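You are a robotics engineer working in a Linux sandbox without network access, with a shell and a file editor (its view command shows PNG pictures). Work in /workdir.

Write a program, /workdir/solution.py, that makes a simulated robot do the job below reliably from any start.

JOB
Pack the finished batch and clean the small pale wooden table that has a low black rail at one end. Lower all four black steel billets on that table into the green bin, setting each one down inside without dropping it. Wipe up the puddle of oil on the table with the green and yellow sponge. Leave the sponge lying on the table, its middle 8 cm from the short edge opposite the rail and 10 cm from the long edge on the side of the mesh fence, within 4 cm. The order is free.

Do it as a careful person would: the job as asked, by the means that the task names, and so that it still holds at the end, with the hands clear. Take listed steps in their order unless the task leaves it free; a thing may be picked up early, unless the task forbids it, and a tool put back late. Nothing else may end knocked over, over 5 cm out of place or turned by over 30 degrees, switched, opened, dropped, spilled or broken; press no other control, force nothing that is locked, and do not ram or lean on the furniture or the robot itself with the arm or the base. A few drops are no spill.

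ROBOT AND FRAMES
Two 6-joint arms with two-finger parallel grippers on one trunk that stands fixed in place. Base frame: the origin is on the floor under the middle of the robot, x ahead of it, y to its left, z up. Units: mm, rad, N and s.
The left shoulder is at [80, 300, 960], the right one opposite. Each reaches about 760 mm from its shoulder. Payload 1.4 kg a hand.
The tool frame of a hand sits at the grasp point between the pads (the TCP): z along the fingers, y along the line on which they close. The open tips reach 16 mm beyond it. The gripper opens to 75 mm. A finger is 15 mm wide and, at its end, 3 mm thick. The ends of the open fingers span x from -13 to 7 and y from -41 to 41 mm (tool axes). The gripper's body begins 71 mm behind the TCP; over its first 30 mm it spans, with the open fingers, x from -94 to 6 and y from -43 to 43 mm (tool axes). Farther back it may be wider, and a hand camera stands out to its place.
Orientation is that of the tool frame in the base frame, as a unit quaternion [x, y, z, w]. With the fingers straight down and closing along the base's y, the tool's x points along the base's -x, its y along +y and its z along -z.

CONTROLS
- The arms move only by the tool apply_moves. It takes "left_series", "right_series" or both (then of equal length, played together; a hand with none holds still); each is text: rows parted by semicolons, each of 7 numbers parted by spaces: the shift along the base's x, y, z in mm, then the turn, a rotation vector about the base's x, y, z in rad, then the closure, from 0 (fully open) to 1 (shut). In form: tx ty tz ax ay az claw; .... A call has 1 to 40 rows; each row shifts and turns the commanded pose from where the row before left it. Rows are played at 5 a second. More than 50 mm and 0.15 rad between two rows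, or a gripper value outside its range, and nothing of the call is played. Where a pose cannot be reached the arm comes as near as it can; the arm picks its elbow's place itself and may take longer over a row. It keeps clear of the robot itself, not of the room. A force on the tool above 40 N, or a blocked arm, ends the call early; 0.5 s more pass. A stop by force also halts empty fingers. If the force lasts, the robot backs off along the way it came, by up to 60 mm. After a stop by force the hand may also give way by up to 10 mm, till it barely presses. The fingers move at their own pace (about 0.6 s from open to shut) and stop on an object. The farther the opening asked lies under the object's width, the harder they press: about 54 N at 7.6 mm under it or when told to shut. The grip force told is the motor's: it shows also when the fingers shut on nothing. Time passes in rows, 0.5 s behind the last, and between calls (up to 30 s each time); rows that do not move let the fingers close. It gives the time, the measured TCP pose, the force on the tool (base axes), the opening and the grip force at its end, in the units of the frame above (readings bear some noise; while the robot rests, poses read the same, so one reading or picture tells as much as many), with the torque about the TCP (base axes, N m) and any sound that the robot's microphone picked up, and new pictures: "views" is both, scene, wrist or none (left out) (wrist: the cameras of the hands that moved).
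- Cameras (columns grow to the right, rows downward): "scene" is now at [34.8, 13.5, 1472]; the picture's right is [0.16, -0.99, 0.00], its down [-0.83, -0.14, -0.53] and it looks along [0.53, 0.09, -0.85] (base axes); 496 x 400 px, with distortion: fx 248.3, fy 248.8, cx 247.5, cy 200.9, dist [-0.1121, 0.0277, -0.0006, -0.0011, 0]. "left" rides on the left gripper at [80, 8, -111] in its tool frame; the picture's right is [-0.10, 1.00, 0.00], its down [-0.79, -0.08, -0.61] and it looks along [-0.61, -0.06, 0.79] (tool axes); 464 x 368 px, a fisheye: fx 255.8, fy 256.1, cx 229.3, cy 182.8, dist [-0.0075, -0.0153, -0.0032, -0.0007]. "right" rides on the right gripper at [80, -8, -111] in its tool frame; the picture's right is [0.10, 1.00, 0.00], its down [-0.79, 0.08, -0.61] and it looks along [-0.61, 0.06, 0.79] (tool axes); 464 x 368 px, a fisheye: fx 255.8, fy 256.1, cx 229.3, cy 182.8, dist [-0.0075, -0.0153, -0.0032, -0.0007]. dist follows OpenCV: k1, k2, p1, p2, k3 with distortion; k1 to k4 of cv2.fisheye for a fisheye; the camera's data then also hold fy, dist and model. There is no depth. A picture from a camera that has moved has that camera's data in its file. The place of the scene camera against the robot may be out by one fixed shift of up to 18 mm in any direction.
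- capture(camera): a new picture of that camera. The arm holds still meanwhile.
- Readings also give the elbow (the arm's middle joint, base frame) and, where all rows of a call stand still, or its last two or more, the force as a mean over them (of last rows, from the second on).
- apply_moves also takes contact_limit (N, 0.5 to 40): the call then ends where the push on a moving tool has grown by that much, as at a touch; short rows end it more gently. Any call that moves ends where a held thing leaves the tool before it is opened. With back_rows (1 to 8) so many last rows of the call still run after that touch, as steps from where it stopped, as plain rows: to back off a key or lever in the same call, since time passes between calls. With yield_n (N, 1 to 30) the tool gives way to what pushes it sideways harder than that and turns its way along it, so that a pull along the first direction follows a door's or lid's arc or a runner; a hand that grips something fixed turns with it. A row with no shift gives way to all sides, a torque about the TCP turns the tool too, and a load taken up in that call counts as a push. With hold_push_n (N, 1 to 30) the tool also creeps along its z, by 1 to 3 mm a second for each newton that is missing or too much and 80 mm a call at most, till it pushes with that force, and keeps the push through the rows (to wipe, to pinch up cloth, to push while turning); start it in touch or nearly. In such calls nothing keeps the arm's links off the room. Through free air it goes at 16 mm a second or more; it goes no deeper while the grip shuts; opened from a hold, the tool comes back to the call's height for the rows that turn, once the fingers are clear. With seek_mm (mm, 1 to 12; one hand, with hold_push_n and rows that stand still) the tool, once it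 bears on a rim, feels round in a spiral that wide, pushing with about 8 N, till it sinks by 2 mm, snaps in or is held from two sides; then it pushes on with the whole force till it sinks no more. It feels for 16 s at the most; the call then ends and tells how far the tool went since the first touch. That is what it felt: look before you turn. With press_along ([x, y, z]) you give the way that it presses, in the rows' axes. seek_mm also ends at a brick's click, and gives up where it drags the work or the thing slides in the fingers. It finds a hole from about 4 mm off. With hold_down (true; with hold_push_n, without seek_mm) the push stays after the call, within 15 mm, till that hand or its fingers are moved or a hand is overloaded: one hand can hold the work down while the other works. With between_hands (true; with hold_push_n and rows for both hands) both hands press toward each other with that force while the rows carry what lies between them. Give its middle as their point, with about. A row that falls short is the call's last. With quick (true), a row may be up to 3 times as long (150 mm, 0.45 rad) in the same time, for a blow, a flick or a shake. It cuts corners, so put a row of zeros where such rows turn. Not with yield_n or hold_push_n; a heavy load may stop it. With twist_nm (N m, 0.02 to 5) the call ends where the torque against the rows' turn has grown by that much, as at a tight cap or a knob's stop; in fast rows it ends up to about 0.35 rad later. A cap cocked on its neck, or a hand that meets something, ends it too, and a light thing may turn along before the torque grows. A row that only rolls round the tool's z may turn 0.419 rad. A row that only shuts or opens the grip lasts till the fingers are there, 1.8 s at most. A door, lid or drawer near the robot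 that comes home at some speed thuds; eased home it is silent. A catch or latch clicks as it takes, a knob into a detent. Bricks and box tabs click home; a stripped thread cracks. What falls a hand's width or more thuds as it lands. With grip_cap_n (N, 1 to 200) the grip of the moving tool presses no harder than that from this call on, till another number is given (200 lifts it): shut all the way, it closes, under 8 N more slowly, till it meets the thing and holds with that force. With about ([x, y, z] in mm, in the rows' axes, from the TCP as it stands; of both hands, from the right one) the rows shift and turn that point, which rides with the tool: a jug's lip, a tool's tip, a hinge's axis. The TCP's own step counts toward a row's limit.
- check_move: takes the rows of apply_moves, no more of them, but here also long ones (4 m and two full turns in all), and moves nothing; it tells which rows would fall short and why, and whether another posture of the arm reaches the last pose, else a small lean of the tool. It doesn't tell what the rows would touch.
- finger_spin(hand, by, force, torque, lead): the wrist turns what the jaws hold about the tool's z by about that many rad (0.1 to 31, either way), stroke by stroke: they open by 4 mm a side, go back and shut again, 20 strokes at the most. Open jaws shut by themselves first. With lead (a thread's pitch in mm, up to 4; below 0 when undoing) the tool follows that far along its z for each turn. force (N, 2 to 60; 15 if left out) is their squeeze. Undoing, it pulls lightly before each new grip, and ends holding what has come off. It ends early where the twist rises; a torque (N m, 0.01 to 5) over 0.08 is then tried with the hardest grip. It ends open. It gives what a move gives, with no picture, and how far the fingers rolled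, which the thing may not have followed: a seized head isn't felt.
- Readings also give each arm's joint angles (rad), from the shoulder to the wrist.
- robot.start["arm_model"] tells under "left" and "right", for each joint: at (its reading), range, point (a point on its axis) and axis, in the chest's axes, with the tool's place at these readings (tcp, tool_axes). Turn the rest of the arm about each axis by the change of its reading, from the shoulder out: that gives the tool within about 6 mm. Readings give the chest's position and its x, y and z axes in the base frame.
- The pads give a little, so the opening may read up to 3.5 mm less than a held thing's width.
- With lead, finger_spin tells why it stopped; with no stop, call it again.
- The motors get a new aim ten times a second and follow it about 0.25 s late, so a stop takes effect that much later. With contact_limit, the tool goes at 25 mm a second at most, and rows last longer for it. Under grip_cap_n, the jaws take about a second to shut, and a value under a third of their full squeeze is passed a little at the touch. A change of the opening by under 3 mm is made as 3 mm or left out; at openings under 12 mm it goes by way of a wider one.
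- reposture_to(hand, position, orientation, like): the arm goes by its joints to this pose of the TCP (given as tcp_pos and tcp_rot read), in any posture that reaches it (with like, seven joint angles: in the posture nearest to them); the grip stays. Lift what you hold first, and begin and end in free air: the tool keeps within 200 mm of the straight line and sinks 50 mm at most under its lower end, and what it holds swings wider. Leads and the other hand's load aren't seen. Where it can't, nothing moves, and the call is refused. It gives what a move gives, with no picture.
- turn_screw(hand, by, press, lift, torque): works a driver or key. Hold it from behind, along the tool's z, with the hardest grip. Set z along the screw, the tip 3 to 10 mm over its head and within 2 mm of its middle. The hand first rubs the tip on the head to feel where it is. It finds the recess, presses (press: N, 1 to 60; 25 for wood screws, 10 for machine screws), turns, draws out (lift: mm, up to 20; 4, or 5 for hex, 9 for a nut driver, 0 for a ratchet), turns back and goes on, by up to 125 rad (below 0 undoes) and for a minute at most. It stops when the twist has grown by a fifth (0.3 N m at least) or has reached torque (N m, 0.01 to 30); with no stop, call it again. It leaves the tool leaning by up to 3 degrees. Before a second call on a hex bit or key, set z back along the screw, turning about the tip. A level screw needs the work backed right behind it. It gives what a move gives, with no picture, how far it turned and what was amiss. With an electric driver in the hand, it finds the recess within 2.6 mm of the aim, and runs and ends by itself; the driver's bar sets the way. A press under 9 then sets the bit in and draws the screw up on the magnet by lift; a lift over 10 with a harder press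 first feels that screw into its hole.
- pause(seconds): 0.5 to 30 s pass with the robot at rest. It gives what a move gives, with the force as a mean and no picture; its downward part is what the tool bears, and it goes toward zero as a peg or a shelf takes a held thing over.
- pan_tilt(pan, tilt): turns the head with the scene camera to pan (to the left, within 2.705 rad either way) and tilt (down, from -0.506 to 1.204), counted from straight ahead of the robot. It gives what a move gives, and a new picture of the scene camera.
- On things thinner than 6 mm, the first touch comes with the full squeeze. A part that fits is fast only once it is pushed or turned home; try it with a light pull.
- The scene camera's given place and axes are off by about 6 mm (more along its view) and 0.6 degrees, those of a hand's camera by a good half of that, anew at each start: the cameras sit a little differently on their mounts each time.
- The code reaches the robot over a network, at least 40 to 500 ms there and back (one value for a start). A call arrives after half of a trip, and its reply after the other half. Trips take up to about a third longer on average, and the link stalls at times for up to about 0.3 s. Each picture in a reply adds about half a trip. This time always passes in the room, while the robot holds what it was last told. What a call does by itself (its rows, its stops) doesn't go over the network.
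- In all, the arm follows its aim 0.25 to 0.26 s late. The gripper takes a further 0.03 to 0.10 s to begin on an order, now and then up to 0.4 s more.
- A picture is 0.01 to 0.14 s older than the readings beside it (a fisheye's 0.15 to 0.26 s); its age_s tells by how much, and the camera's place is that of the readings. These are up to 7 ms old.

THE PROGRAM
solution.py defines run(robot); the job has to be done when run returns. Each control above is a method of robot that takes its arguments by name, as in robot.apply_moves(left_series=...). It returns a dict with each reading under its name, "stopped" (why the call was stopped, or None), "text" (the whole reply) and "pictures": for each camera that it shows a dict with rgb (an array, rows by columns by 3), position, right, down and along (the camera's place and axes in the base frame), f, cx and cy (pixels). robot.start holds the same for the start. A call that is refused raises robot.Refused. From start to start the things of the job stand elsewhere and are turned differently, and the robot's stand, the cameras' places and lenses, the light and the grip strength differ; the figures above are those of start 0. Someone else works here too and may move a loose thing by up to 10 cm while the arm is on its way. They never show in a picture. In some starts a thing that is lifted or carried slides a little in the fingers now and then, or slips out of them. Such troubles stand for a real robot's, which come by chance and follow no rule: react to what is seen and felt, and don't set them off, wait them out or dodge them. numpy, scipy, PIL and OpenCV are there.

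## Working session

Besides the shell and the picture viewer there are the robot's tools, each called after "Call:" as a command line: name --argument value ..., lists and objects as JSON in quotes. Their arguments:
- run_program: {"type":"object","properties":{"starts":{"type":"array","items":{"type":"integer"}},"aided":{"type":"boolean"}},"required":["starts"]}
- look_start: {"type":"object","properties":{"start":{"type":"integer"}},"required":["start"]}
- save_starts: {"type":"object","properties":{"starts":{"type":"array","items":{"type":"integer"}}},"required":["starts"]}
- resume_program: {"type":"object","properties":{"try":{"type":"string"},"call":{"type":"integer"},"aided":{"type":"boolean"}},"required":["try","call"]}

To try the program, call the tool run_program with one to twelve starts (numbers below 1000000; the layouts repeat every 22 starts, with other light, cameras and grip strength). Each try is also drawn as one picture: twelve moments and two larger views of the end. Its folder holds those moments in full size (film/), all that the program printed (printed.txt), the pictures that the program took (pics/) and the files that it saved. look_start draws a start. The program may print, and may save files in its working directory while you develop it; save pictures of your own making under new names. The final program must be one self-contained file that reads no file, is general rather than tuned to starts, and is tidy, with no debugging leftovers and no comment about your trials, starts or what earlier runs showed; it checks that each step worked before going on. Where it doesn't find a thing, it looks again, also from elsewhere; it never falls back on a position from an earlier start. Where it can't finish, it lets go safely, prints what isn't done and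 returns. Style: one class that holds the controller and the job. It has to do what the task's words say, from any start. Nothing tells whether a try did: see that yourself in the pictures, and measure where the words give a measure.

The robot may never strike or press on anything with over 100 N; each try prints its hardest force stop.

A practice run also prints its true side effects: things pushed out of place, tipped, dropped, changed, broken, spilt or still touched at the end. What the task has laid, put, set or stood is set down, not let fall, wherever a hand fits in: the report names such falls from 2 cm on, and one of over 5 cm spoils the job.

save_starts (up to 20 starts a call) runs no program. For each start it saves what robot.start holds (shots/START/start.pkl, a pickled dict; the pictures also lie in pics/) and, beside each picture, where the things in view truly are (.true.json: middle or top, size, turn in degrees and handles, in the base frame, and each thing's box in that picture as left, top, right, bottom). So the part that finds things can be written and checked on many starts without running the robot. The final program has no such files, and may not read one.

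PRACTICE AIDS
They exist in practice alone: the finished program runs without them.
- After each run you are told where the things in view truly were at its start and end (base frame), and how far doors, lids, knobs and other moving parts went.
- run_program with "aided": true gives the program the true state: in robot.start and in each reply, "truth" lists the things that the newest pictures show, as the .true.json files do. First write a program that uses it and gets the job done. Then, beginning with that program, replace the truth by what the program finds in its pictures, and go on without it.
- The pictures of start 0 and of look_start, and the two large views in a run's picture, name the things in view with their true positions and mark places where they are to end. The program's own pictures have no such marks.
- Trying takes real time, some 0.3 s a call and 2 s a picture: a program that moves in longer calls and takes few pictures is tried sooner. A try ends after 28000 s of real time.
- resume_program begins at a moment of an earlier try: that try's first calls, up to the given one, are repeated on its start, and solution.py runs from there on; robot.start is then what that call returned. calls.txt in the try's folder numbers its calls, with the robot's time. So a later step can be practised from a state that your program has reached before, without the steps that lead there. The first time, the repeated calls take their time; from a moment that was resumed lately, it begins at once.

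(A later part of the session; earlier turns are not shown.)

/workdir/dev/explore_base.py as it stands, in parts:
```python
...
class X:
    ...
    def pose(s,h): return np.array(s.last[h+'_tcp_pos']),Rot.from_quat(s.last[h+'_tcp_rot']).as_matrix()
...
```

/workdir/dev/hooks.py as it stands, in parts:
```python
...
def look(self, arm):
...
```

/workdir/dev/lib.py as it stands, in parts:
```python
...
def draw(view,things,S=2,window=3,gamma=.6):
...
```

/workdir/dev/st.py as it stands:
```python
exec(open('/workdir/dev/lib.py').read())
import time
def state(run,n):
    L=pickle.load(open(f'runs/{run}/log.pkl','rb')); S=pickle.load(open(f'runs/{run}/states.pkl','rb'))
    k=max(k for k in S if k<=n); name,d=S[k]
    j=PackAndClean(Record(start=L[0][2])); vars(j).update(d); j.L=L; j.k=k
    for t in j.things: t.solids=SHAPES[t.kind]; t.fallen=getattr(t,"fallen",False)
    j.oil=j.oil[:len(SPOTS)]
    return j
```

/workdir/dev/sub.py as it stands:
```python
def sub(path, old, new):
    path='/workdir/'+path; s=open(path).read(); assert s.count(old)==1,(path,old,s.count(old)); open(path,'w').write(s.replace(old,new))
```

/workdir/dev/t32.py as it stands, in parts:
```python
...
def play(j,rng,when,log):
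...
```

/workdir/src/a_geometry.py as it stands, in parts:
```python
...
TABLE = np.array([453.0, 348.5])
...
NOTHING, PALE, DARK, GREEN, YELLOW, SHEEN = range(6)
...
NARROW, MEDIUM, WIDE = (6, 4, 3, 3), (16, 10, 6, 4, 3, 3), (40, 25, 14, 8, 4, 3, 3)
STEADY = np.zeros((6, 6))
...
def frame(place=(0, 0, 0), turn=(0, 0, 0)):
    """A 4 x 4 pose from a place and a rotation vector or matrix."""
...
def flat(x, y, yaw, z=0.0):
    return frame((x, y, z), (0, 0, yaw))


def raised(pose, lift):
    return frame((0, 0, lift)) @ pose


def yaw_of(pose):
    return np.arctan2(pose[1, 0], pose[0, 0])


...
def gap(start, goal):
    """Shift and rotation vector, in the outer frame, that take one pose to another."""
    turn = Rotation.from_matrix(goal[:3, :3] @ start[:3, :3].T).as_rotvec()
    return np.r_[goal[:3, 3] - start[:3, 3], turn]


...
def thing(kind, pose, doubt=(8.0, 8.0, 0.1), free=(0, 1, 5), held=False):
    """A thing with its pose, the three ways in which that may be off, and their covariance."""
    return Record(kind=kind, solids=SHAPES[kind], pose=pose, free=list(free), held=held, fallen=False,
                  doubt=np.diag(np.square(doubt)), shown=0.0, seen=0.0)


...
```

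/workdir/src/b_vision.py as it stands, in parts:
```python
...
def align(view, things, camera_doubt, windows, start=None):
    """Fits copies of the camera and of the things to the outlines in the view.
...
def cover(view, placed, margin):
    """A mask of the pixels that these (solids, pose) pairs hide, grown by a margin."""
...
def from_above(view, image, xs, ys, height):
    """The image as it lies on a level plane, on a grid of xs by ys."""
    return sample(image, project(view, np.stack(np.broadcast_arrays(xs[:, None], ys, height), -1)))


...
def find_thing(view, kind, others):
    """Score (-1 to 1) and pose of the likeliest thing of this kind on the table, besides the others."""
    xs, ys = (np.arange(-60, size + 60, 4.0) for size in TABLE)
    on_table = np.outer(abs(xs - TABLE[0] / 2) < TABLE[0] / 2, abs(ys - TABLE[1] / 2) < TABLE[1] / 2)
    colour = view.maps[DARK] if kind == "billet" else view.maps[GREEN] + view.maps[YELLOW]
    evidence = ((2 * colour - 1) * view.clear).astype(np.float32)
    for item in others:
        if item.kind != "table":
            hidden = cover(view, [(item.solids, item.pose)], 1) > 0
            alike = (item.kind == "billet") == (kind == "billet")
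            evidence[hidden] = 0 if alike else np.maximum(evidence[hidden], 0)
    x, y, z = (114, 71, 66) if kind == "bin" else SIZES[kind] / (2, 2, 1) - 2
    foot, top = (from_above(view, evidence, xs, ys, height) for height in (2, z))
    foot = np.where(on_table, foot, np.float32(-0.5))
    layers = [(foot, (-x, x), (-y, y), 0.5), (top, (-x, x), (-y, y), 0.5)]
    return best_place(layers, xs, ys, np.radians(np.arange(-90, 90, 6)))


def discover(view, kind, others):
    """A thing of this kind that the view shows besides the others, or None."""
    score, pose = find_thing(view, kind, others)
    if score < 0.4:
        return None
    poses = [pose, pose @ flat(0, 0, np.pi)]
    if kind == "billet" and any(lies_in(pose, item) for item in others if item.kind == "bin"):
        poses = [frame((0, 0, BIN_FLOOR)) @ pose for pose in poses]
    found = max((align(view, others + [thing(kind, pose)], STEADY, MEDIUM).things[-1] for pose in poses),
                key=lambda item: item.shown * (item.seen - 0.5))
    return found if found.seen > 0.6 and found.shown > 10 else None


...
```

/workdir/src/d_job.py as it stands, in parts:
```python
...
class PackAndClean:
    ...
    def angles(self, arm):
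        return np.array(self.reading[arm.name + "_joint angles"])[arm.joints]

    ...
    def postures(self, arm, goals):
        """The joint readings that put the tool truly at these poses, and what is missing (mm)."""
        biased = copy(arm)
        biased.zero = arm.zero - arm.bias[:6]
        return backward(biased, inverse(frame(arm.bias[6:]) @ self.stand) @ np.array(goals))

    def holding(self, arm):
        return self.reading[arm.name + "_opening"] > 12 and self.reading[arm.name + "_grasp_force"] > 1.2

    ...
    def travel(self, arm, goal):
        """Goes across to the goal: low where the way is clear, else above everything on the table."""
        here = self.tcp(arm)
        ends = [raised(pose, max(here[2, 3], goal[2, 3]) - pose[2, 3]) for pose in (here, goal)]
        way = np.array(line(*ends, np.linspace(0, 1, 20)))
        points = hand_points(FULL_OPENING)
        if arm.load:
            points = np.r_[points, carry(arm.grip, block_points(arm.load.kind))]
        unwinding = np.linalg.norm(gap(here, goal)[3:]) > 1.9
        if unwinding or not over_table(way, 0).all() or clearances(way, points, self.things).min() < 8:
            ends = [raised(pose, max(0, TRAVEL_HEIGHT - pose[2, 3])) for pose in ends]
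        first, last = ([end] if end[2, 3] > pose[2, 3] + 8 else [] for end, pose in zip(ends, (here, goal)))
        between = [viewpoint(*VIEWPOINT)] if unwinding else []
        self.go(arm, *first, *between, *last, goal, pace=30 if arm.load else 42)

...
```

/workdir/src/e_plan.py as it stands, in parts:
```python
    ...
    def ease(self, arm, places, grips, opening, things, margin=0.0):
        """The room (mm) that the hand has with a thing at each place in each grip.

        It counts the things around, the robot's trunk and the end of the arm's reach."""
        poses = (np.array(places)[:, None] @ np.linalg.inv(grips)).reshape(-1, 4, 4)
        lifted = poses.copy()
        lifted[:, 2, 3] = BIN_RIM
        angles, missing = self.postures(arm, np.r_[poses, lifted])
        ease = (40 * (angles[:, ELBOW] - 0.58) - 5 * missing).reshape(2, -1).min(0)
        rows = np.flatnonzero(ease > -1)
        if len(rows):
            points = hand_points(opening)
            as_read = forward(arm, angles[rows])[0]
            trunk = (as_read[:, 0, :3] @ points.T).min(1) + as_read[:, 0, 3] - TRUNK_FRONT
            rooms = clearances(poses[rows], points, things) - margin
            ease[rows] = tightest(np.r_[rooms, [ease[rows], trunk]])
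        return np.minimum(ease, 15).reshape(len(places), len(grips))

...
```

```bash
cd /workdir && echo 33; sed -n '/DROP/,$p' runs/024_start33/notes.txt | cut -c1-190 | head -48; echo; echo 35; sed -n '/DROP/,$p' runs/024_start35/notes.txt | cut -c1-190 | grep -E -B2 "SURVEY|truth|model|!!" | head -40
```

```text
33
DROP ('billet', 'stow', 4, 1.0) [238.2 292.  178.5]
183 go l [237.9 292.1 176.7] [ 7.9 12.  -0.3] off [ -1.9  -2.2 -19.7] [-0.5  1.5 -0.1] F [-2.9  1.  -1.1] op 0.0 el 0.64 t 375.1
  !! set_down raised: RuntimeError('left hand: the billet slipped out')
  !! stow raised: RuntimeError('left hand: the billet slipped out')
  !! pack_billet raised: RuntimeError('left hand: the billet slipped out')
>> recover
185 go l [ 94.9 534.7 199.8] [ 0.   0.  -0.2] off [ 141.6 -243.2  -21.4] [11.2 -6.9 -1.1] F [-9.8  5.3 -3.1] op 12.0 el 0.53 t 378.3
  !! survey raised: RuntimeError('left hand: out of reach')
>> search
186 go l [ 94.9 534.7 199.8] [ 0.   0.  -0.2] off [3.2 2.7 2. ] [ 0.2 -0.1 -0. ] F [ 4.5 -0.1  1.1] op 12.0 el 1.75 t 382.6
187 go r [ 70. 174. 205.] [ 5.7  0.  -0. ] off [-1.3 -0.1  2. ] [ 0.2  0.1 -0.1] F [-4.1 -4.1 -1.6] op 74.9 el 1.35 t 386.5
189 look r [ 69.4 174.7 204.7] [5.9 0.2 0.2] d [ 0.7  0.7 -2.3] [-0.1 -0.3  0.3] sd [1.  1.3 0.6] tab143/99 bin101/80 spo58/99 bil6/23 bil6/99 bil1/99 0.2s
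190 go r [120. 104. 205.] [ 5.7  0.  -0. ] off [ 0.2  0.4 -2.1] [-0.6 -0.   0.1] F [ 2.7  3.4 -0.1] op 74.9 el 1.39 t 390.4
192 look r [118.4 104.3 202.9] [ 5.6 -0.7  0.5] d [-1.8 -0.  -0. ] [-0.1  0.2  0.3] sd [1.1 1.3 0.7] tab82/99 bin114/87 spo70/97 bil8/34 0.2s
193 go r [220.  84. 205.] [ 5.7  0.  -0. ] off [ 0.8 -0.3  4.1] [ 0.2 -0.6 -0.3] F [-0.8  0.   0.6] op 74.9 el 0.74 t 394.2
195 look r [219.7  81.3 207.9] [ 6.4  0.  -0.4] d [-1.  -2.5 -1.2] [-0.2 -0.1 -0.1] sd [1.1 1.3 0.8] tab73/87 bin151/96 spo86/99 bil37/89 0.3s
196 go r [  92.4 -185.3  199.8] [ 0.   0.  -0.2] off [-1.6 -0.8 -3.2] [0.1 0.6 0.5] F [-1.2 -0.5  0.9] op 74.9 el 1.76 t 400.7
197 go l [ 70. 174. 205.] [ 5.7  0.  -0. ] off [-2.6  0.3  1.7] [-0.5  0.1 -0.4] F [-2.2  4.5 -1.1] op 74.6 el 1.30 t 404.6
199 look l [ 67.4 174.7 206.2] [ 5.6 -0.9 -0.1] d [0.1 0.4 0.2] [-0.4 -0.1  0.3] sd [0.9 1.1 0.6] tab137/99 bin115/86 spo57/96 bil13/97 0.2s
200 go l [120. 244. 205.] [ 5.7  0.  -0. ] off [-0.3  0.  -0.5] [0.3 0.  0.3] F [-3.4  0.9 -1.4] op 74.6 el 1.34 t 408.4
202 look l [118.  242.  205.6] [5.9 0.4 0.1] d [-1.8 -2.1  1.1] [ 0.1 -0.2 -0.2] sd [0.9 1.  0.6] tab92/99 bin131/94 spo67/99 bil28/81 bil25/99 bil7/99 0.3s
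203 go l [198.6 264.  205. ] [ 5.7  0.  -0. ] off [ 0.1 -0.8  0.4] [ 0.2 -0.3  0.3] F [-5.9  3.  -2.3] op 74.6 el 0.89 t 412.5
205 look l [199.2 264.1 206. ] [6.1 0.2 0.5] d [0.5 0.8 0.6] [ 0.1 -0.   0.2] sd [0.8 0.9 0.5] tab52/99 bin174/93 spo77/99 bil39/87 bil34/96 bil24/99 0.6s
>> retrieve_billet
>> pick
206 go l [255.7 287.2 131.5] [12.  10.  -1.1] off [ 1.4 -1.9 -0.5] [-0.5  0.3 -0.1] F [ 6.5 -3.5  0.8] op 49.7 el 0.79 t 420.1
208 look l [256.5 286.  129.2] [11.1  9.4 -1.4] d [-0.6  0.6 -1.8] [-0.1  0.6 -0.1] sd [0.6 0.7 0.3] tab23/99 bin212/86 spo16/90 bil43/99 bil20/82 bil43/60 bil46/85 0.2s
209 go l [245.8 287.3 125.2] [12.  10.  -1.1] off [-2.6  1.1 -4.7] [ 0.4  0.6 -0.5] F [ 6.2 -2.8 -0.3] op 49.7 el 0.96 t 423.9
210 go l [245.8 287.3  66.5] [12.  10.  -1.1] off [1.6 1.3 3.2] [-0.1 -0.2  0.3] F [-1.1 -0.8  2.7] op 49.7 el 1.07 t 426.8
212 look l [248.5 289.1  69.9] [12.3 10.  -0.8] d [1.1 0.5 0.2] [ 0.  -0.1  0. ] sd [0.7 0.7 0.2] tab2/99 bin176/89 bil31/96 bil2/99 bil6/99 bil12/54 0.2s
213 go l [245.8 287.   65.9] [12.  10.  -1.2] off [-0.7  0.3 -0.9] [-0.1  0.   0.3] F [0.1 0.9 1. ] op 49.7 el 1.08 t 430.7
214 go l [245.8 287.   31.5] [12.  10.  -1.2] off [-0.   0.2 -0.5] [ 0.  -0.2 -0.2] F [ 3.3 -2.7  0. ] op 49.7 el 1.12 t 433.0
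216 look l [245.9 289.   31.7] [12.2 10.  -1.1] d [0.1 1.8 0.7] [0.  0.  0.2] sd [0.8 0.8 0.8] tab4/99 bin108/90 0.1s
218 go l [246.  286.5  78.6] [12.2  9.6 -1.2] off [-2.3  1.5 -7.2] [ 0.6  0.2 -0.2] F [ -3.4   1.6 -11.3] op 33.0 el 1.08 t 439.2
220 look l [243.6 287.9  69.3] [11.9 10.1 -1.4] d [-0.4 -0.  -3. ] [ 0.   0.2 -0. ] sd [0.8 0.9 0.2] tab3/99 bin169/87 bil1/99 bil4/99 bil3/99 bil5/14 0.1s
      load [242.8 292.9  41.2] [10.1  0.3 -1.3] pad [ 4.2  0.  22.2] true-model [-13.8   0.5  -0.2] tilt 9
>> lay_down
SET table [ 70. 174.   0.] [0. 0. 0.]
221 go l [ 70.8 174.   73.6] [12.2  0.  -0. ] off [-0.3 -0.9  2.9] [-0.4 -0.2  0.3] F [ 0.7 -2.  -6.1] op 33.0 el 1.69 t 447.1
223 look l [ 70.4 172.9  77.6] [12.3 -0.3 -0. ] d [ 0.2 -0.5  1.3] [ 0.   0.  -0.4] sd [0.4 1.3 0.4] tab163/99 bin61/93 spo28/99 bil42/39 0.2s
      load [ 56.2 172.8  50.4] [-0.3  0.9 -0. ] pad [17.3 -0.  21.1] true-model [-0.5 -0.2 -0.7] tilt 1
  !! set_down raised: RuntimeError('the billet has slid in the fingers')
  !! lay_down raised: RuntimeError('the billet has slid in the fingers')
  !! retrieve_billet raised: RuntimeError('the billet has slid in the fingers')
>> recover
224 go l [ 70.4 172.9 122.6] [12.3 -0.3 -0. ] off [ 0.2  1.  -1.8] [0.3 0.2 0.1] F [ 1.3 -1.1 -9.8] op 33.0 el 1.61 t 451.5
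226 look l [ 69.8 173.3 119.7] [12.   0.1 -0. ] d [-0.8 -0.6 -1.1] [ 0.1  0.1 -0.1] sd [0.5 1.2 0.4] tab169/97 bin74/99 spo39/98 bil46/87 0.1s
      load [ 55.4 173.4  92.6] [ 0.1  1.2 -0. ] pad [17.3 -0.  21.1] true-model [ 0.2 -0.8 -0.9] tilt 1

35
DROP ('billet', 'stow', 1, 1.0) [341.5 293.5 179.3]
 56 go l [340.4 293.5 174.3] [32.1 16.  -0.1] off [18.3 -1.9 33.6] [-1.2 -6.2  0.4] F [ 7.1 -4.3  1.7] op 0.0 el 0.76 t 103.8
  !! set_down raised: RuntimeError('left hand: the billet slipped out')
  !! stow raised: RuntimeError('left hand: the billet slipped out')
  !! pack_billet raised: RuntimeError('left hand: the billet slipped out')
>> recover
 58 go l [ 71.4 533.8 213.2] [0.  0.  0.2] off [2.1 1.9 8.3] [ 0.3 -1.   0.5] F [3.4 0.  1.6] op 11.9 el 1.85 t 109.5
SURVEY 59 oil 514 tab80/99 bin103/90 spo31/99 bil21/99 bil21/99 bil12/99 
  truth let(75,68,16|0,0) bin(289,292,62|7,0) let(339,348,20|-200,90) let(72,221,16|0,0) let(62,328,16|0,0) nge(216,75,16|None,None) 
  model bin(291,292,0|6) spo(214,75,0|89) bil(71,220,0|0) bil(75,67,0|0) bil(62,329,0|0)
--
>> pick
160 go l [ 74.8  69.5 126.4] [  0.    0.  179.7] off [99.1 23.   2.3] [-41.4  -2.6 -93.8] F [12.  -6.4 -1.3] op 53.7 el 0.70 t 283.3
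  !! pick raised: RuntimeError('left hand: out of reach')
  !! pack_billet raised: RuntimeError('left hand: out of reach')
>> recover
162 go l [ 71.4 533.8 213.2] [0.  0.  0.2] off [ 2.2 -0.7  3.6] [-0.5  0.7 -0.3] F [3.  0.3 0.1] op 65.6 el 1.82 t 291.3
SURVEY 163 oil 521 tab80/98 bin101/91 spo31/99 bil21/99 bil21/99 bil12/99 
  truth let(75,68,16|0,0) bin(289,292,62|7,0) let(339,348,20|-200,90) let(72,221,16|0,0) let(62,328,16|0,0) nge(216,75,16|None,None) 
  model bin(290,294,0|6) spo(217,76,0|89) bil(72,222,0|0) bil(76,69,0|0) bil(63,330,0|0)
--
166 look l [ 70.4 174.6 205.5] [ 5.7 -0.   0.1] d [ 0.5  0.4 -0.4] [ 0.1 -0.1  0.1] sd [1.  1.1 0.7] tab118/99 bin106/96 spo55/99 bil51/99 bil50/99 bil27/99 0.3s
168 go l [ 74.6  69.2 126.4] [  0.    0.  179.6] off [96.9 25.3 -4.7] [-43.7  -1.3 -92. ] F [11.  -6.7 -1.6] op 53.7 el 0.71 t 312.1
  !! pick raised: RuntimeError('left hand: out of reach')
  !! pack_billet raised: RuntimeError('left hand: out of reach')
>> recover
170 go l [ 71.4 533.8 213.2] [0.  0.  0.2] off [ 1.6  0.1 -2. ] [0.1 0.5 0.5] F [4.2 0.6 0.5] op 65.6 el 1.84 t 320.0
SURVEY 171 oil 518 tab80/98 bin101/91 spo31/99 bil21/99 bil21/99 bil12/99 
  truth let(75,68,16|0,0) bin(289,292,62|7,0) let(339,348,20|-185,90) let(72,221,16|0,0) let(62,328,16|0,0) nge(216,75,16|None,None) 
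  model bin(291,294,0|6) spo(216,76,0|89) bil(73,222,0|0) bil(76,69,0|0) bil(63,330,0|0)
--
185 go l [ 74.5 223.3  69.5] [ 8.  -0.4  0.4] off [ 1.3 -1.7 -0.5] [-0.4 -0.2 -0. ] F [  0.5  -0.9 -10.6] op 33.0 el 1.85 t 346.8
187 look l [ 74.7 222.3  67. ] [ 8.  -0.5  0.3] d [-1.2  0.7 -2. ] [ 0.3  0.2 -0.1] sd [0.5 0.8 0.5] tab123/87 bin27/99 spo37/99 bil67/99 bil39/97 bil31/99 0.3s
      load [ 72.1 222.   41.8] [-0.5  0.   0.3] pad [ 5.5  0.  18.5] true-model [-0.1 -0.6  0.9] tilt 0
--
189 go l [ 71.6 220.8  70.1] [   8.     0.  -128.2] off [0.3 2.3 0. ] [-0.7 -0.3  0.1] F [-0.5 -0.5 -5. ] op 32.6 el 1.90 t 359.9
191 look l [ 69.8 220.1  70.5] [   8.7    0.5 -128.1] d [-2.1 -3.1  0.4] [-0.1  0.4  0.1] sd [0.9 0.7 0.7] tab41/97 bin53/58 spo65/99 bil23/99 bil23/80 bil31/99 0.4s
      load [ 71.4 221.7  45.4] [   0.5   -0.7 -128.1] pad [ 5.5  0.  18.5] true-model [0.6 0.6 1.3] tilt 1
--
196 go l [ 71.2 219.1  66.3] [   8.2    0.1 -128.1] off [-0.5  2.3 -2.6] [0.5 0.3 0. ] F [ 0.3  0.4 -2.4] op 44.9 el 1.89 t 372.2
```

```bash
cd /workdir && sed -n '/DROP/,$p' runs/024_start34/notes.txt | cut -c1-190 | grep -E "SURVEY|truth|model |!! set|PLAN|SET" | head -24; python - <<'E'
exec(open('/workdir/dev/st.py').read())
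j=state('021_start24',20); print(j.arms[0].limits.round(2).tolist(), j.arms[1].limits.round(2).tolist())
E
```

```text
  !! set_down raised: RuntimeError('left hand: the billet slipped out')
SURVEY 167 oil 472 tab85/99 bin95/89 spo30/96 bil12/99 bil21/99 bil16/88 
  truth let(256,191,20|-217,90) bin(289,247,62|7,0) let(56,113,16|1,0) let(344,291,20|-176,0) let(62,328,16|0,0) nge(216,75,16|None,None) 
  model bin(291,247,0|6) spo(215,75,0|90) bil(62,329,0|0) bil(56,113,0|1) bil(341,291,3|-175)
PLAN left [ 63.4 329.1] [ 8.   0.  -0.2] stage (array([ 63.4, 294.1]), 52) 2.9s
      load [ 63.7 326.2  43.6] [-0.5  0.1 -0.4] pad [ 3.   0.  19.8] true-model [-0.7  0.3  1.1] tilt 0
SET table [ 63.4 294.1   0. ] [ 0.   0.  51.8]
      load [ 65.7 294.1  44.5] [-0.2 -0.2 52. ] pad [ 3.   0.  19.8] true-model [-0.6  0.5  0.2] tilt 0
  truth let(256,191,20|-217,90) bin(289,247,62|7,0) let(56,113,16|1,0) let(344,291,20|-176,0) let(63,293,16|52,0) nge(216,75,16|None,None) 
  model bin(291,247,0|6) spo(215,74,0|90) bil(55,113,0|1) bil(342,290,3|-175) bil(64,293,0|51)
PLAN left [ 64.1 293.5] [24.   0.  51.4] stage None 1.0s
      load [ 67.5 292.   43.3] [-0.3  0.  51.1] pad [ 4.3  0.  19.5] true-model [-1.4 -0.4  0.4] tilt 0
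SET bin [ 49.  -33.    6.6] [-16.   0.   0.]
      load [344.8 223.5 152.9] [-15.5  -0.8   5.6] pad [ 4.3  0.  19.5] true-model [-3.2  1.8  0.4] tilt 16
      load [343.6 222.   84.1] [-16.2   0.5   6.3] pad [ 4.3  0.  19.5] true-model [-4.3  1.1  1.2] tilt 16
      load [343.8 221.9  46.6] [-16.3   0.1   6.3] pad [ 4.3  0.  19.5] true-model [-3.4  1.1  0.7] tilt 17
  truth let(256,190,20|-161,90) bin(289,247,62|7,0) let(56,113,16|1,0) let(344,291,20|-176,0) let(342,230,20|5,0) nge(216,75,16|None,None) 
  model bin(290,247,0|6) spo(215,73,0|90) bil(55,113,0|1) bil(345,291,3|-176) bil(344,229,4|4)
PLAN left [ 56.9 113.8] [4.  0.  0.8] stage None 0.9s
      load [ 57.4 112.5  40.5] [-0.1  0.   0.7] pad [ 4.  0. 19.] true-model [-0.4 -0.9  0.2] tilt 0
SET bin [-53.  -33.    6.6] [-16.   0.   0.]
      load [242.1 208.  160. ] [-16.2  -1.1   6.1] pad [ 4.  0. 19.] true-model [-1.3  0.1  0.3] tilt 16
      load [240.9 208.9  87.2] [-16.    0.2   6.6] pad [ 4.  0. 19.] true-model [-1.4  1.2  0.1] tilt 16
      load [240.4 209.   45.3] [-16.    0.2   6.5] pad [ 4.  0. 19.] true-model [-1.9  1.1  1.1] tilt 16
[[-2.5, 2.94], [-1.46, 1.98], [0.55, 2.97], [-1.46, 1.46], [0.11, 3.03], [-1.98, 1.98]] [[-2.5, 2.94], [-1.46, 1.98], [0.55, 2.97], [-1.46, 1.46], [0.11, 3.03], [-1.98, 1.98]]
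```

View /workdir/runs/024_start34/film.png

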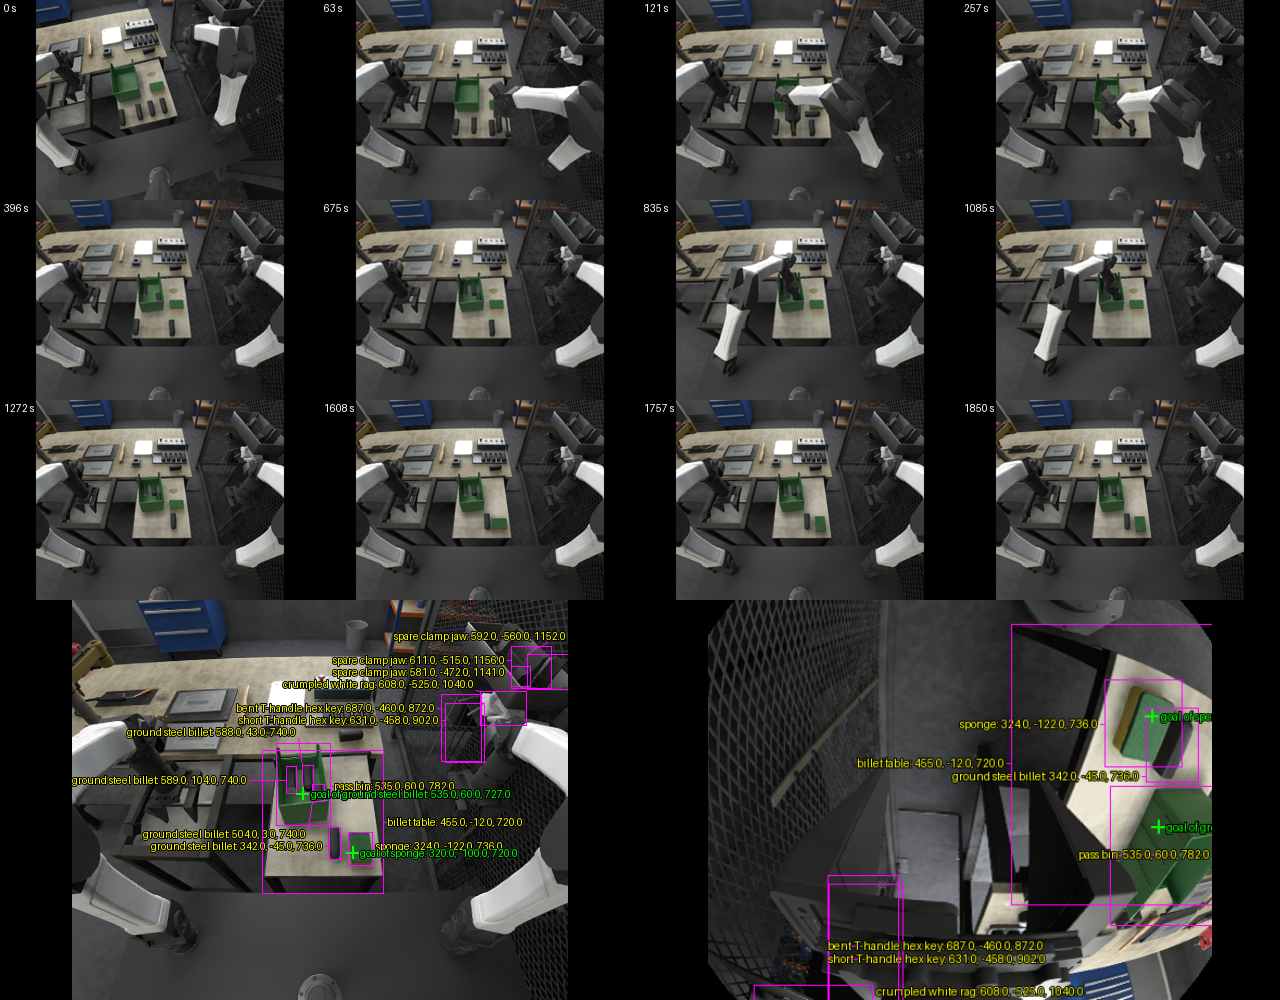

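```bash
cd /workdir && cat > dev/t36.py <<'E'
exec(open('/workdir/dev/st.py').read())
ims=[]
for run,n0 in (('024_start34',168),('024_start35',60)):
    S=pickle.load(open(f'runs/{run}/states.pkl','rb'))
    for k in [k for k in sorted(S) if k>n0][:6]:
        j=state(run,k); name=S[k][0]; arm=next(a for a in j.arms if a.name==name)
        j.robot.capture=lambda camera:j.L[k][2]; j.rest=lambda a:None
        v=j.look(arm); sc,p=find_thing(v,'billet',j.things)
        f=[align(v,j.things+[thing('billet',raised(p@flat(0,0,t),4))],STEADY,MEDIUM).things[-1] for t in (0,np.pi)]
        print(run,k,name,'%.2f'%sc,p[:2,3],round(np.degrees(yaw_of(p))),[(x.pose[:2,3].round().tolist(),round(x.shown),round(x.seen,2)) for x in f])
        ims.append(draw(v,j.things+[f[0]],S=1))
cv2.imwrite('dev/m0.png',np.vstack([np.hstack([ims[2],ims[4],ims[5]]),np.hstack([ims[8],ims[10],ims[11]])]))
E
python dev/t36.py
```

```text
024_start34 170 right 0.27 [100. 360.] 0 [([103.0, 359.0], 5, np.float64(1.0)), ([104.0, 359.0], 4, np.float64(1.0))]
024_start34 173 right 0.23 [ 92. -44.] 0 [([92.0, -44.0], 0, np.float64(0.0)), ([92.0, -44.0], 0, np.float64(0.0))]
024_start34 176 right 0.24 [196. -44.] 0 [([196.0, -44.0], 0, np.float64(0.0)), ([196.0, -44.0], 0, np.float64(0.0))]
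024_start34 180 left 0.28 [ 76. 360.] 0 [([78.0, 360.0], 1, np.float64(1.0)), ([76.0, 360.0], 0, np.float64(0.0))]
024_start34 183 left 0.34 [232.   8.] 0 [([233.0, 3.0], 6, np.float64(0.2)), ([228.0, 6.0], 6, np.float64(0.09))]
024_start34 186 left 0.38 [276. 188.] 0 [([269.0, 187.0], 31, np.float64(0.56)), ([275.0, 188.0], 28, np.float64(0.62))]
024_start35 62 right 0.29 [116. 360.] 0 [([116.0, 360.0], 10, np.float64(1.0)), ([120.0, 360.0], 9, np.float64(1.0))]
024_start35 65 right 0.25 [120. -16.] 0 [([120.0, -16.0], 0, np.float64(0.0)), ([120.0, -16.0], 0, np.float64(0.0))]
024_start35 68 right 0.25 [252. -40.] -6 [([252.0, -40.0], 0, np.float64(0.0)), ([252.0, -40.0], 0, np.float64(0.0))]
024_start35 72 left 0.29 [112. 360.] 0 [([115.0, 360.0], 10, np.float64(1.0)), ([115.0, 360.0], 6, np.float64(1.0))]
024_start35 75 left 0.35 [236.   8.] 0 [([238.0, -6.0], 5, np.float64(0.78)), ([239.0, 4.0], 6, np.float64(0.25))]
024_start35 78 left 0.37 [220.  12.] 0 [([218.0, 11.0], 8, np.float64(0.06)), ([221.0, 12.0], 8, np.float64(0.07))]
```

View /workdir/dev/m0.png

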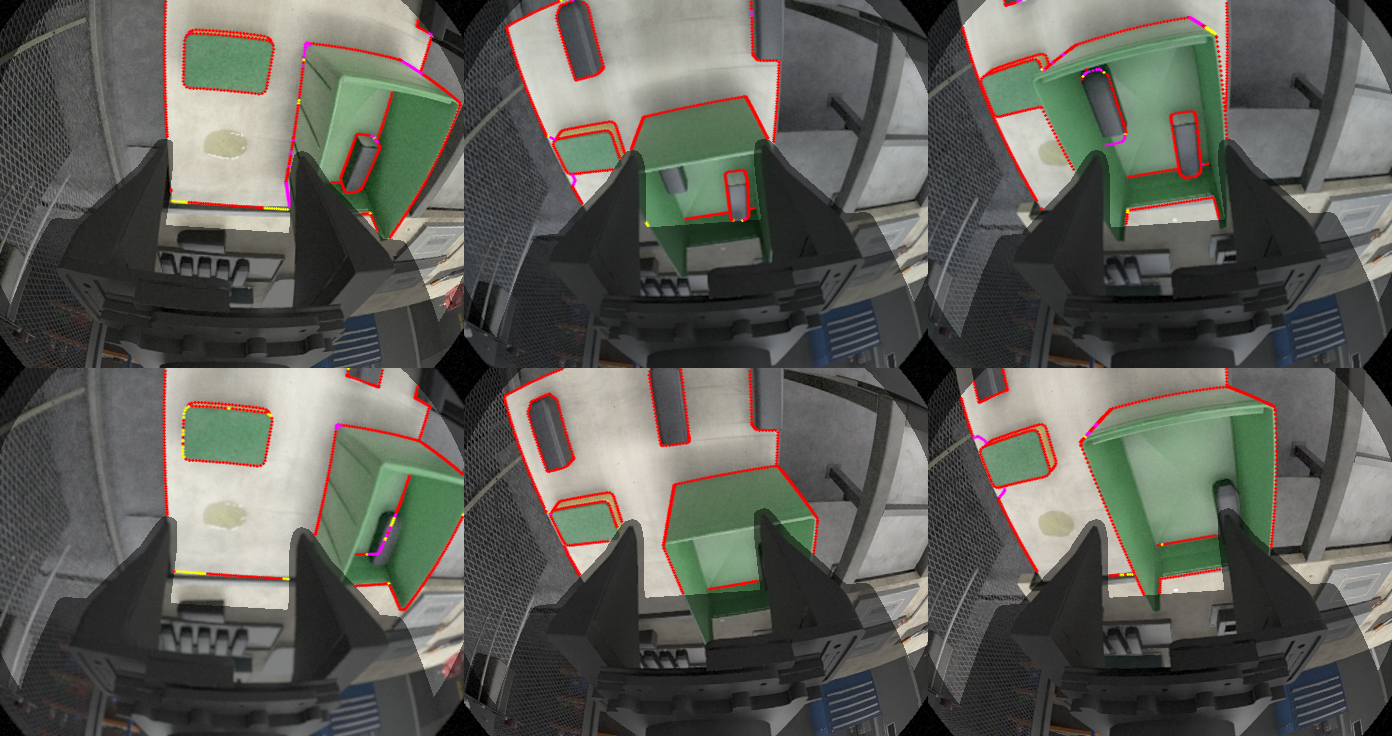

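```bash
cd /workdir && python - <<'E'
import sys; sys.path.insert(0,'dev')
from sub import sub
sub('src/b_vision.py','''            hidden = cover(view, [(item.solids, item.pose)], 1) > 0
            alike = (item.kind == "billet") == (kind == "billet")
            evidence[hidden] = 0 if alike else np.maximum(evidence[hidden], 0)
''','''            hidden = cover(view, [(item.solids, item.pose)], 1) > 0
            alike = (item.kind == "billet") == (kind == "billet")
            evidence[hidden] = 0 if alike else np.maximum(evidence[hidden], 0)
''')
sub('src/b_vision.py','''    foot, top = (from_above(view, evidence, xs, ys, height) for height in (2, z))
    foot = np.where(on_table, foot, np.float32(-0.5))
    layers = [(foot, (-x, x), (-y, y), 0.5), (top, (-x, x), (-y, y), 0.5)]
''','''    layers = [(np.where(on_table, from_above(view, evidence, xs, ys, height), np.float32(-0.2)), (-x, x), (-y, y), 0.5)
              for height in (2, z)]
''')
sub('src/b_vision.py','''    colour = view.maps[DARK] if kind == "billet" else view.maps[GREEN] + view.maps[YELLOW]
''','''    colour = view.maps[GREEN] + view.maps[YELLOW]
    if kind == "billet":
        floors = [(item.solids[:1], item.pose) for item in others if item.kind == "bin"]
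        colour = np.where(cover(view, floors, 0), 1 - colour, view.maps[DARK])
''')
sub('src/b_vision.py','if score < 0.4:','if score < 0.3:')
sub('src/d_job.py','''        unwinding = np.linalg.norm(gap(here, goal)[3:]) > 1.9
''','''        unwinding = abs(self.postures(arm, [goal])[0] - self.angles(arm)).max() > 1.7
''')
sub('src/e_plan.py','''        rows = np.flatnonzero(ease > -1)
''','''        ease -= 100 * (poses[:, 1, :3] @ self.stand[:3, 1] < -0.75)
        rows = np.flatnonzero(ease > -1)
''')
E
sed -i 's/poses\[:, 1, :3\] @ self.stand/poses[:, :3, 1] @ self.stand/' src/e_plan.py; python dev/t36.py; ls shots | head -50 | tr '\n' ' '; grep -l find_the_table dev/t*.py
```

```text
024_start34 170 right 0.10 [296. 196.] 6 [([296.0, 195.0], 9, np.float64(0.17)), ([296.0, 195.0], 9, np.float64(0.19))]
024_start34 173 right 0.06 [ 76. 336.] 0 [([67.0, 339.0], 1, np.float64(1.0)), ([66.0, 339.0], 1, np.float64(1.0))]
024_start34 176 right 0.06 [180. 236.] -84 [([180.0, 238.0], 23, np.float64(0.04)), ([181.0, 235.0], 24, np.float64(0.03))]
024_start34 180 left 0.08 [296. 196.] 0 [([296.0, 195.0], 5, np.float64(0.38)), ([296.0, 195.0], 8, np.float64(0.25))]
024_start34 183 left 0.27 [288. 192.] -6 [([288.0, 193.0], 13, np.float64(0.47)), ([288.0, 193.0], 11, np.float64(0.52))]
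024_start34 186 left 0.28 [220.  12.] 0 [([217.0, 10.0], 8, np.float64(0.06)), ([217.0, 10.0], 8, np.float64(0.0))]
024_start35 62 right 0.08 [ 80. 336.] 0 [([80.0, 336.0], 5, np.float64(0.0)), ([77.0, 337.0], 3, np.float64(0.12))]
024_start35 65 right 0.10 [288. 336.] 0 [([288.0, 342.0], 12, np.float64(0.65)), ([288.0, 341.0], 12, np.float64(0.65))]
024_start35 68 right 0.15 [336. 336.] 0 [([341.0, 351.0], 35, np.float64(0.94)), ([345.0, 352.0], 35, np.float64(0.94))]
024_start35 72 left 0.08 [ 60. 336.] 0 [([62.0, 334.0], 2, np.float64(1.0)), ([60.0, 336.0], 0, np.float64(0.0))]
024_start35 75 left 0.24 [232.  12.] -6 [([234.0, 9.0], 7, np.float64(0.2)), ([239.0, 8.0], 6, np.float64(0.17))]
024_start35 78 left 0.30 [220.  12.] 0 [([218.0, 11.0], 8, np.float64(0.06)), ([221.0, 12.0], 8, np.float64(0.07))]
0 1 10 11 12 13 14 15 16 17 18 19 2 20 21 22 23 24 25 26 27 28 29 3 30 31 32 33 34 35 36 37 38 39 4 5 6 7 8 9 dev/t30.py
```

```bash
cd /workdir && python - <<'E'
import sys; sys.path.insert(0,'dev')
from sub import sub
sub('src/d_job.py','''        unwinding = abs(self.postures(arm, [goal])[0] - self.angles(arm)).max() > 1.7
''','''        unwinding = self.backhanded(way).any()
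''')
sub('src/d_job.py','''    def holding(self, arm):''','''    def backhanded(self, poses):
        """Which of these poses turn the hand so far round that the wrist might wind up the wrong way."""
        return poses[:, :3, 1] @ self.stand[:3, 1] < -0.75

    def holding(self, arm):''')
sub('src/e_plan.py','''        ease -= 100 * (poses[:, :3, 1] @ self.stand[:3, 1] < -0.75)
''','''        ease -= 100 * self.backhanded(poses)
''')
E
cat dev/t30.py; export OMP_NUM_THREADS=1 OPENBLAS_NUM_THREADS=1; (timeout 500 python dev/t30.py > /tmp/a.txt 2>&1 &  timeout 500 python dev/t32.py 100 135 > /tmp/b.txt 2>&1; wait); cut -c1-200 /tmp/a.txt | tail -30; grep -c ' ok ' /tmp/b.txt; grep -v ' ok ' /tmp/b.txt
```

```text
exec(open('/workdir/dev/st.py').read())
import glob
for run in sorted(glob.glob('runs/01[679]*')):
    L=pickle.load(open(run+'/log.pkl','rb')); r=[r for n,k,r in L if n=='pan_tilt'][0]
    j=PackAndClean(Record(start=L[0][2],pan_tilt=lambda **k:r,Refused=KeyError)); j.working=[]
    t=time.time(); j.find_the_table()
    print(run[5:],inverse(j.stand)[:3,3],'%.1f'%np.degrees(yaw_of(j.stand)),' '.join('%s(%d,%d|%d)%d'%(t.kind[:3],*t.pose[:2,3],np.degrees(yaw_of(t.pose)),100*t.seen) for t in j.things),j.oil.sum(),SPOTS[j.oil].mean(0)[:2])
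016_start21 [ 297.9 -241.1  733.6] 0.2 tab(0,0|0)99 bin(289,264|0)91 spo(215,76|89)89 bil(74,219|-179)99 bil(77,143|0)99 bil(76,68|0)99 bil(64,326|1)99 478 [346.   85.4]
016_start4 [ 246.9 -181.9  734.6] 0.2 tab(0,0|0)99 bin(287,263|0)92 spo(215,76|89)98 bil(72,220|0)99 bil(63,328|1)99 bil(77,144|0)99 bil(76,68|0)99 440 [344.8  86. ]
016_start5 [ 246.6 -191.6  736.2] 0.4 tab(0,0|0)99 bin(288,262|0)89 spo(215,75|89)99 bil(72,219|0)99 bil(75,67|0)99 bil(77,144|0)99 bil(63,327|0)99 508 [345.3  85.7]
016_start6 [ 236.8 -188.9  720.9] -0.3 tab(0,0|0)99 bin(288,262|0)91 spo(215,75|89)98 bil(73,219|0)99 bil(76,68|0)99 bil(78,143|0)99 bil(65,328|1)99 492 [345.5  85.1]
017_start10 [ 248.5 -178.9  712.1] 0.3 tab(0,0|0)99 bin(287,263|0)87 spo(216,75|89)99 bil(63,328|0)99 bil(72,219|0)99 bil(75,67|0)99 bil(77,143|0)99 500 [345.4  85.3]
017_start11 [ 238.6 -174.5  734.4] 0.2 tab(0,0|0)99 bin(287,262|0)91 spo(215,75|89)99 bil(76,67|0)99 bil(63,328|0)99 bil(73,219|0)99 bil(77,143|0)99 514 [344.9  85.6]
017_start12 [ 236.4 -189.3  732.5] -0.3 tab(0,0|0)99 bin(288,263|0)88 spo(216,75|89)99 bil(76,67|0)99 bil(73,220|0)99 bil(78,144|0)99 bil(64,328|0)99 486 [345.1  84.9]
017_start13 [ 232.8 -186.3  723.1] -0.3 tab(0,0|0)99 bin(288,262|0)94 spo(216,75|89)99 bil(73,220|0)99 bil(65,329|1)99 bil(78,144|0)99 bil(76,68|0)99 464 [345.   85.7]
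017_start6 [ 236.8 -188.9  721. ] -0.3 tab(0,0|0)99 bin(289,262|0)91 spo(215,75|89)98 bil(73,219|0)99 bil(76,68|0)99 bil(64,328|0)99 bil(79,143|-179)99 496 [345.5  84.7]
017_start7 [ 229.  -185.2  732.2] 0.6 tab(0,0|0)99 bin(287,264|0)89 spo(216,76|89)99 bil(73,220|0)99 bil(63,328|1)99 bil(78,144|0)99 bil(77,68|0)99 479 [345.6  86.4]
017_start8 [ 242.7 -187.6  735.1] -0.2 tab(0,0|0)99 bin(286,263|0)88 spo(215,76|89)96 bil(72,220|0)99 bil(63,328|1)99 bil(77,144|0)99 bil(76,68|0)99 456 [344.7  86. ]
017_start9 [ 249.6 -173.3  729.2] 0.9 tab(0,0|0)99 bin(287,264|0)92 spo(215,75|90)95 bil(73,220|0)99 bil(76,68|0)99 bil(63,327|1)99 bil(78,144|0)99 437 [344.8  86.2]
019_start14 [ 252.  -189.7  738.1] 0.8 tab(0,0|0)99 bin(287,263|0)88 spo(216,76|89)98 bil(73,219|0)99 bil(77,68|0)99 bil(63,327|0)99 bil(78,143|0)99 455 [346.  86.]
019_start15 [ 257.2 -176.   732.2] 0.0 tab(0,0|0)99 bin(287,262|0)92 spo(215,75|89)98 bil(72,219|0)99 bil(75,68|0)99 bil(63,328|0)99 bil(77,143|0)99 477 [344.8  85.1]
019_start16 [ 248.2 -169.7  725.6] -0.7 tab(0,0|0)99 bin(288,262|0)95 spo(216,75|89)99 bil(73,219|0)99 bil(64,328|1)99 bil(76,67|0)99 bil(78,144|0)99 467 [345.   85.2]
019_start17 [ 252.3 -191.3  732.2] 0.4 tab(0,0|0)99 bin(288,263|0)91 spo(216,75|89)99 bil(73,219|0)99 bil(76,68|0)99 bil(64,328|1)99 bil(77,144|0)99 486 [345.5  85. ]
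019_start18 [ 242.3 -181.7  737.7] 0.2 tab(0,0|0)99 bin(287,263|0)91 spo(215,76|89)98 bil(72,220|0)99 bil(76,68|0)99 bil(63,327|1)99 bil(78,144|0)99 444 [344.3  86. ]
019_start19 [ 244.7 -184.7  724. ] 0.4 tab(0,0|0)99 bin(287,262|0)95 spo(215,76|89)99 bil(63,328|0)99 bil(76,68|0)99 bil(77,144|0)99 bil(74,219|-179)99 469 [345.4  85.8]
019_start20 [ 238.5 -181.1  733.1] -0.1 tab(0,0|0)99 bin(287,263|0)92 spo(216,76|89)99 bil(72,220|0)99 bil(64,328|1)99 bil(76,68|0)99 bil(78,144|0)99 494 [345.1  85.7]
019_start22 [ 242.5 -186.2  728.2] -0.1 tab(0,0|0)99 bin(288,263|0)89 spo(215,75|89)99 bil(72,220|0)99 bil(77,144|0)99 bil(64,328|0)99 bil(76,68|0)99 494 [345.7  85. ]
019_start23 [ 236.2 -172.   732.4] 0.7 tab(0,0|0)99 bin(288,263|0)94 spo(215,75|89)99 bil(73,219|0)99 bil(64,328|0)99 bil(75,67|0)99 bil(77,144|0)99 489 [344.   85.1]
019_start43 [ 293.7 -234.6  747.2] -0.0 tab(0,0|0)96 bin(288,263|0)92 spo(215,76|89)99 bil(75,67|0)99 bil(77,143|0)99 bil(72,219|0)99 bil(63,327|0)99 522 [345.7  85.5]
35
```

```bash
cd /workdir && cat > dev/t37.py <<'E'
exec(open('/workdir/dev/t32.py').read().split("if __name__")[0])
cases=[(dx,dy,yaw) for dx in (-50,0,50) for dy in (-50,0,50) for yaw in (0,-12,12)]
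for dx,dy,yaw in cases[int(sys.argv[1])::2]:
    j=state('021_start24',20); mid=np.r_[TABLE/2,0]
    j.stand=frame(mid,(0,0,np.radians(-yaw)))@frame(-mid)@frame((-dx,-dy,0))@j.stand
    log=[]; t=time.time(); ok=play(j,np.random.default_rng(0),[-1],log)
    print(dx,dy,yaw,'ok' if ok else 'FAIL',' '.join(log)[:200],'%.0fs'%(time.time()-t),flush=True)
E
export OMP_NUM_THREADS=1 OPENBLAS_NUM_THREADS=1; (timeout 560 python dev/t37.py 0 > /tmp/a.txt 2>&1 &  timeout 560 python dev/t37.py 1 > /tmp/b.txt 2>&1; wait); sort -n /tmp/a.txt /tmp/b.txt
```

```text
-50 -50 -12 FAIL r0(10/54) >t l32(14/54) >b l4(4/54) >t l28(15/54) >b !no billet can be brought  r12(15/75) rub10.1 >t !no billet can be brought  r16(14/75) >t !no billet can be brought  l20(13/75) >t !no billet can b 231s
-50 -50 0 FAIL lean10 l0(3/54) >t r24(15/54) >b lean-22 l0(3/54) >t l20(10/54) >b !no billet can be brought  r24(15/75) rub11.3 >t !no billet can be brought  51s
-50 -50 12 FAIL r0(15/54) >t l24(14/54) >b lean22 r0(15/54) >t l24(15/54) >b !no billet can be brought  r32(15/75) rub7.8 >t !no billet can be brought  56s
-50 0 -12 FAIL l8(10/54) >t l28(15/54) >b l4(4/54) >t l24(15/54) >b !no billet can be brought  r16(15/75) rub8.3 >t !no billet can be brought  r16(14/75) >t !no billet can be brought  l8(13/75) >t !no billet can be  281s
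-50 0 0 FAIL lean-22 l0(3/54) >t l24(15/54) >b lean16 l0(5/54) >t l16(15/54) >b !no billet can be brought  r28(15/75) rub10.8 >t !no billet can be brought  45s
-50 0 12 FAIL r0(15/54) >t l24(15/54) >b lean10 l0(6/54) >t l20(14/54) >b !no billet can be brought  r36(15/75) rub7.8 >t !no billet can be brought  58s
-50 50 0 FAIL l0(3/54) >t l24(15/54) >b lean22 l0(5/54) >t l16(15/54) >b !no billet can be brought  r32(15/75) rub9.1 >t !no billet can be brought  46s
-50 50 12 FAIL l4(15/54) >t l24(15/54) >b lean22 l8(4/54) >b !no billet can be brought  r40(15/75) rub7.8 >t !no billet can be brought  57s
0 -50 -12 ok l40(11/54) >b l36(6/54) >b r12(13/54) >b l12(10/54) >b r28(15/75) rub10.8 >t 15s
0 0 0 ok r16(15/54) >t l32(15/54) >b l24(8/54) >b l8(15/54) >b l8(12/54) >b r36(15/75) rub7.8 >t 17s
0 0 12 ok l24(15/54) >b l28(8/54) >b l8(12/54) >b l0(9/54) >t l4(15/54) >b r48(15/75) rub6.9 >t 14s
0 50 -12 ok l32(15/54) >b l28(14/54) >b l8(15/54) >b l8(8/54) >b r32(15/75) rub7.8 >t 11s
50 -50 0 ok r44(15/54) >b l40(15/54) >b r24(15/54) >b l20(15/54) >b r48(15/75) rub6.9 >t 11s
```

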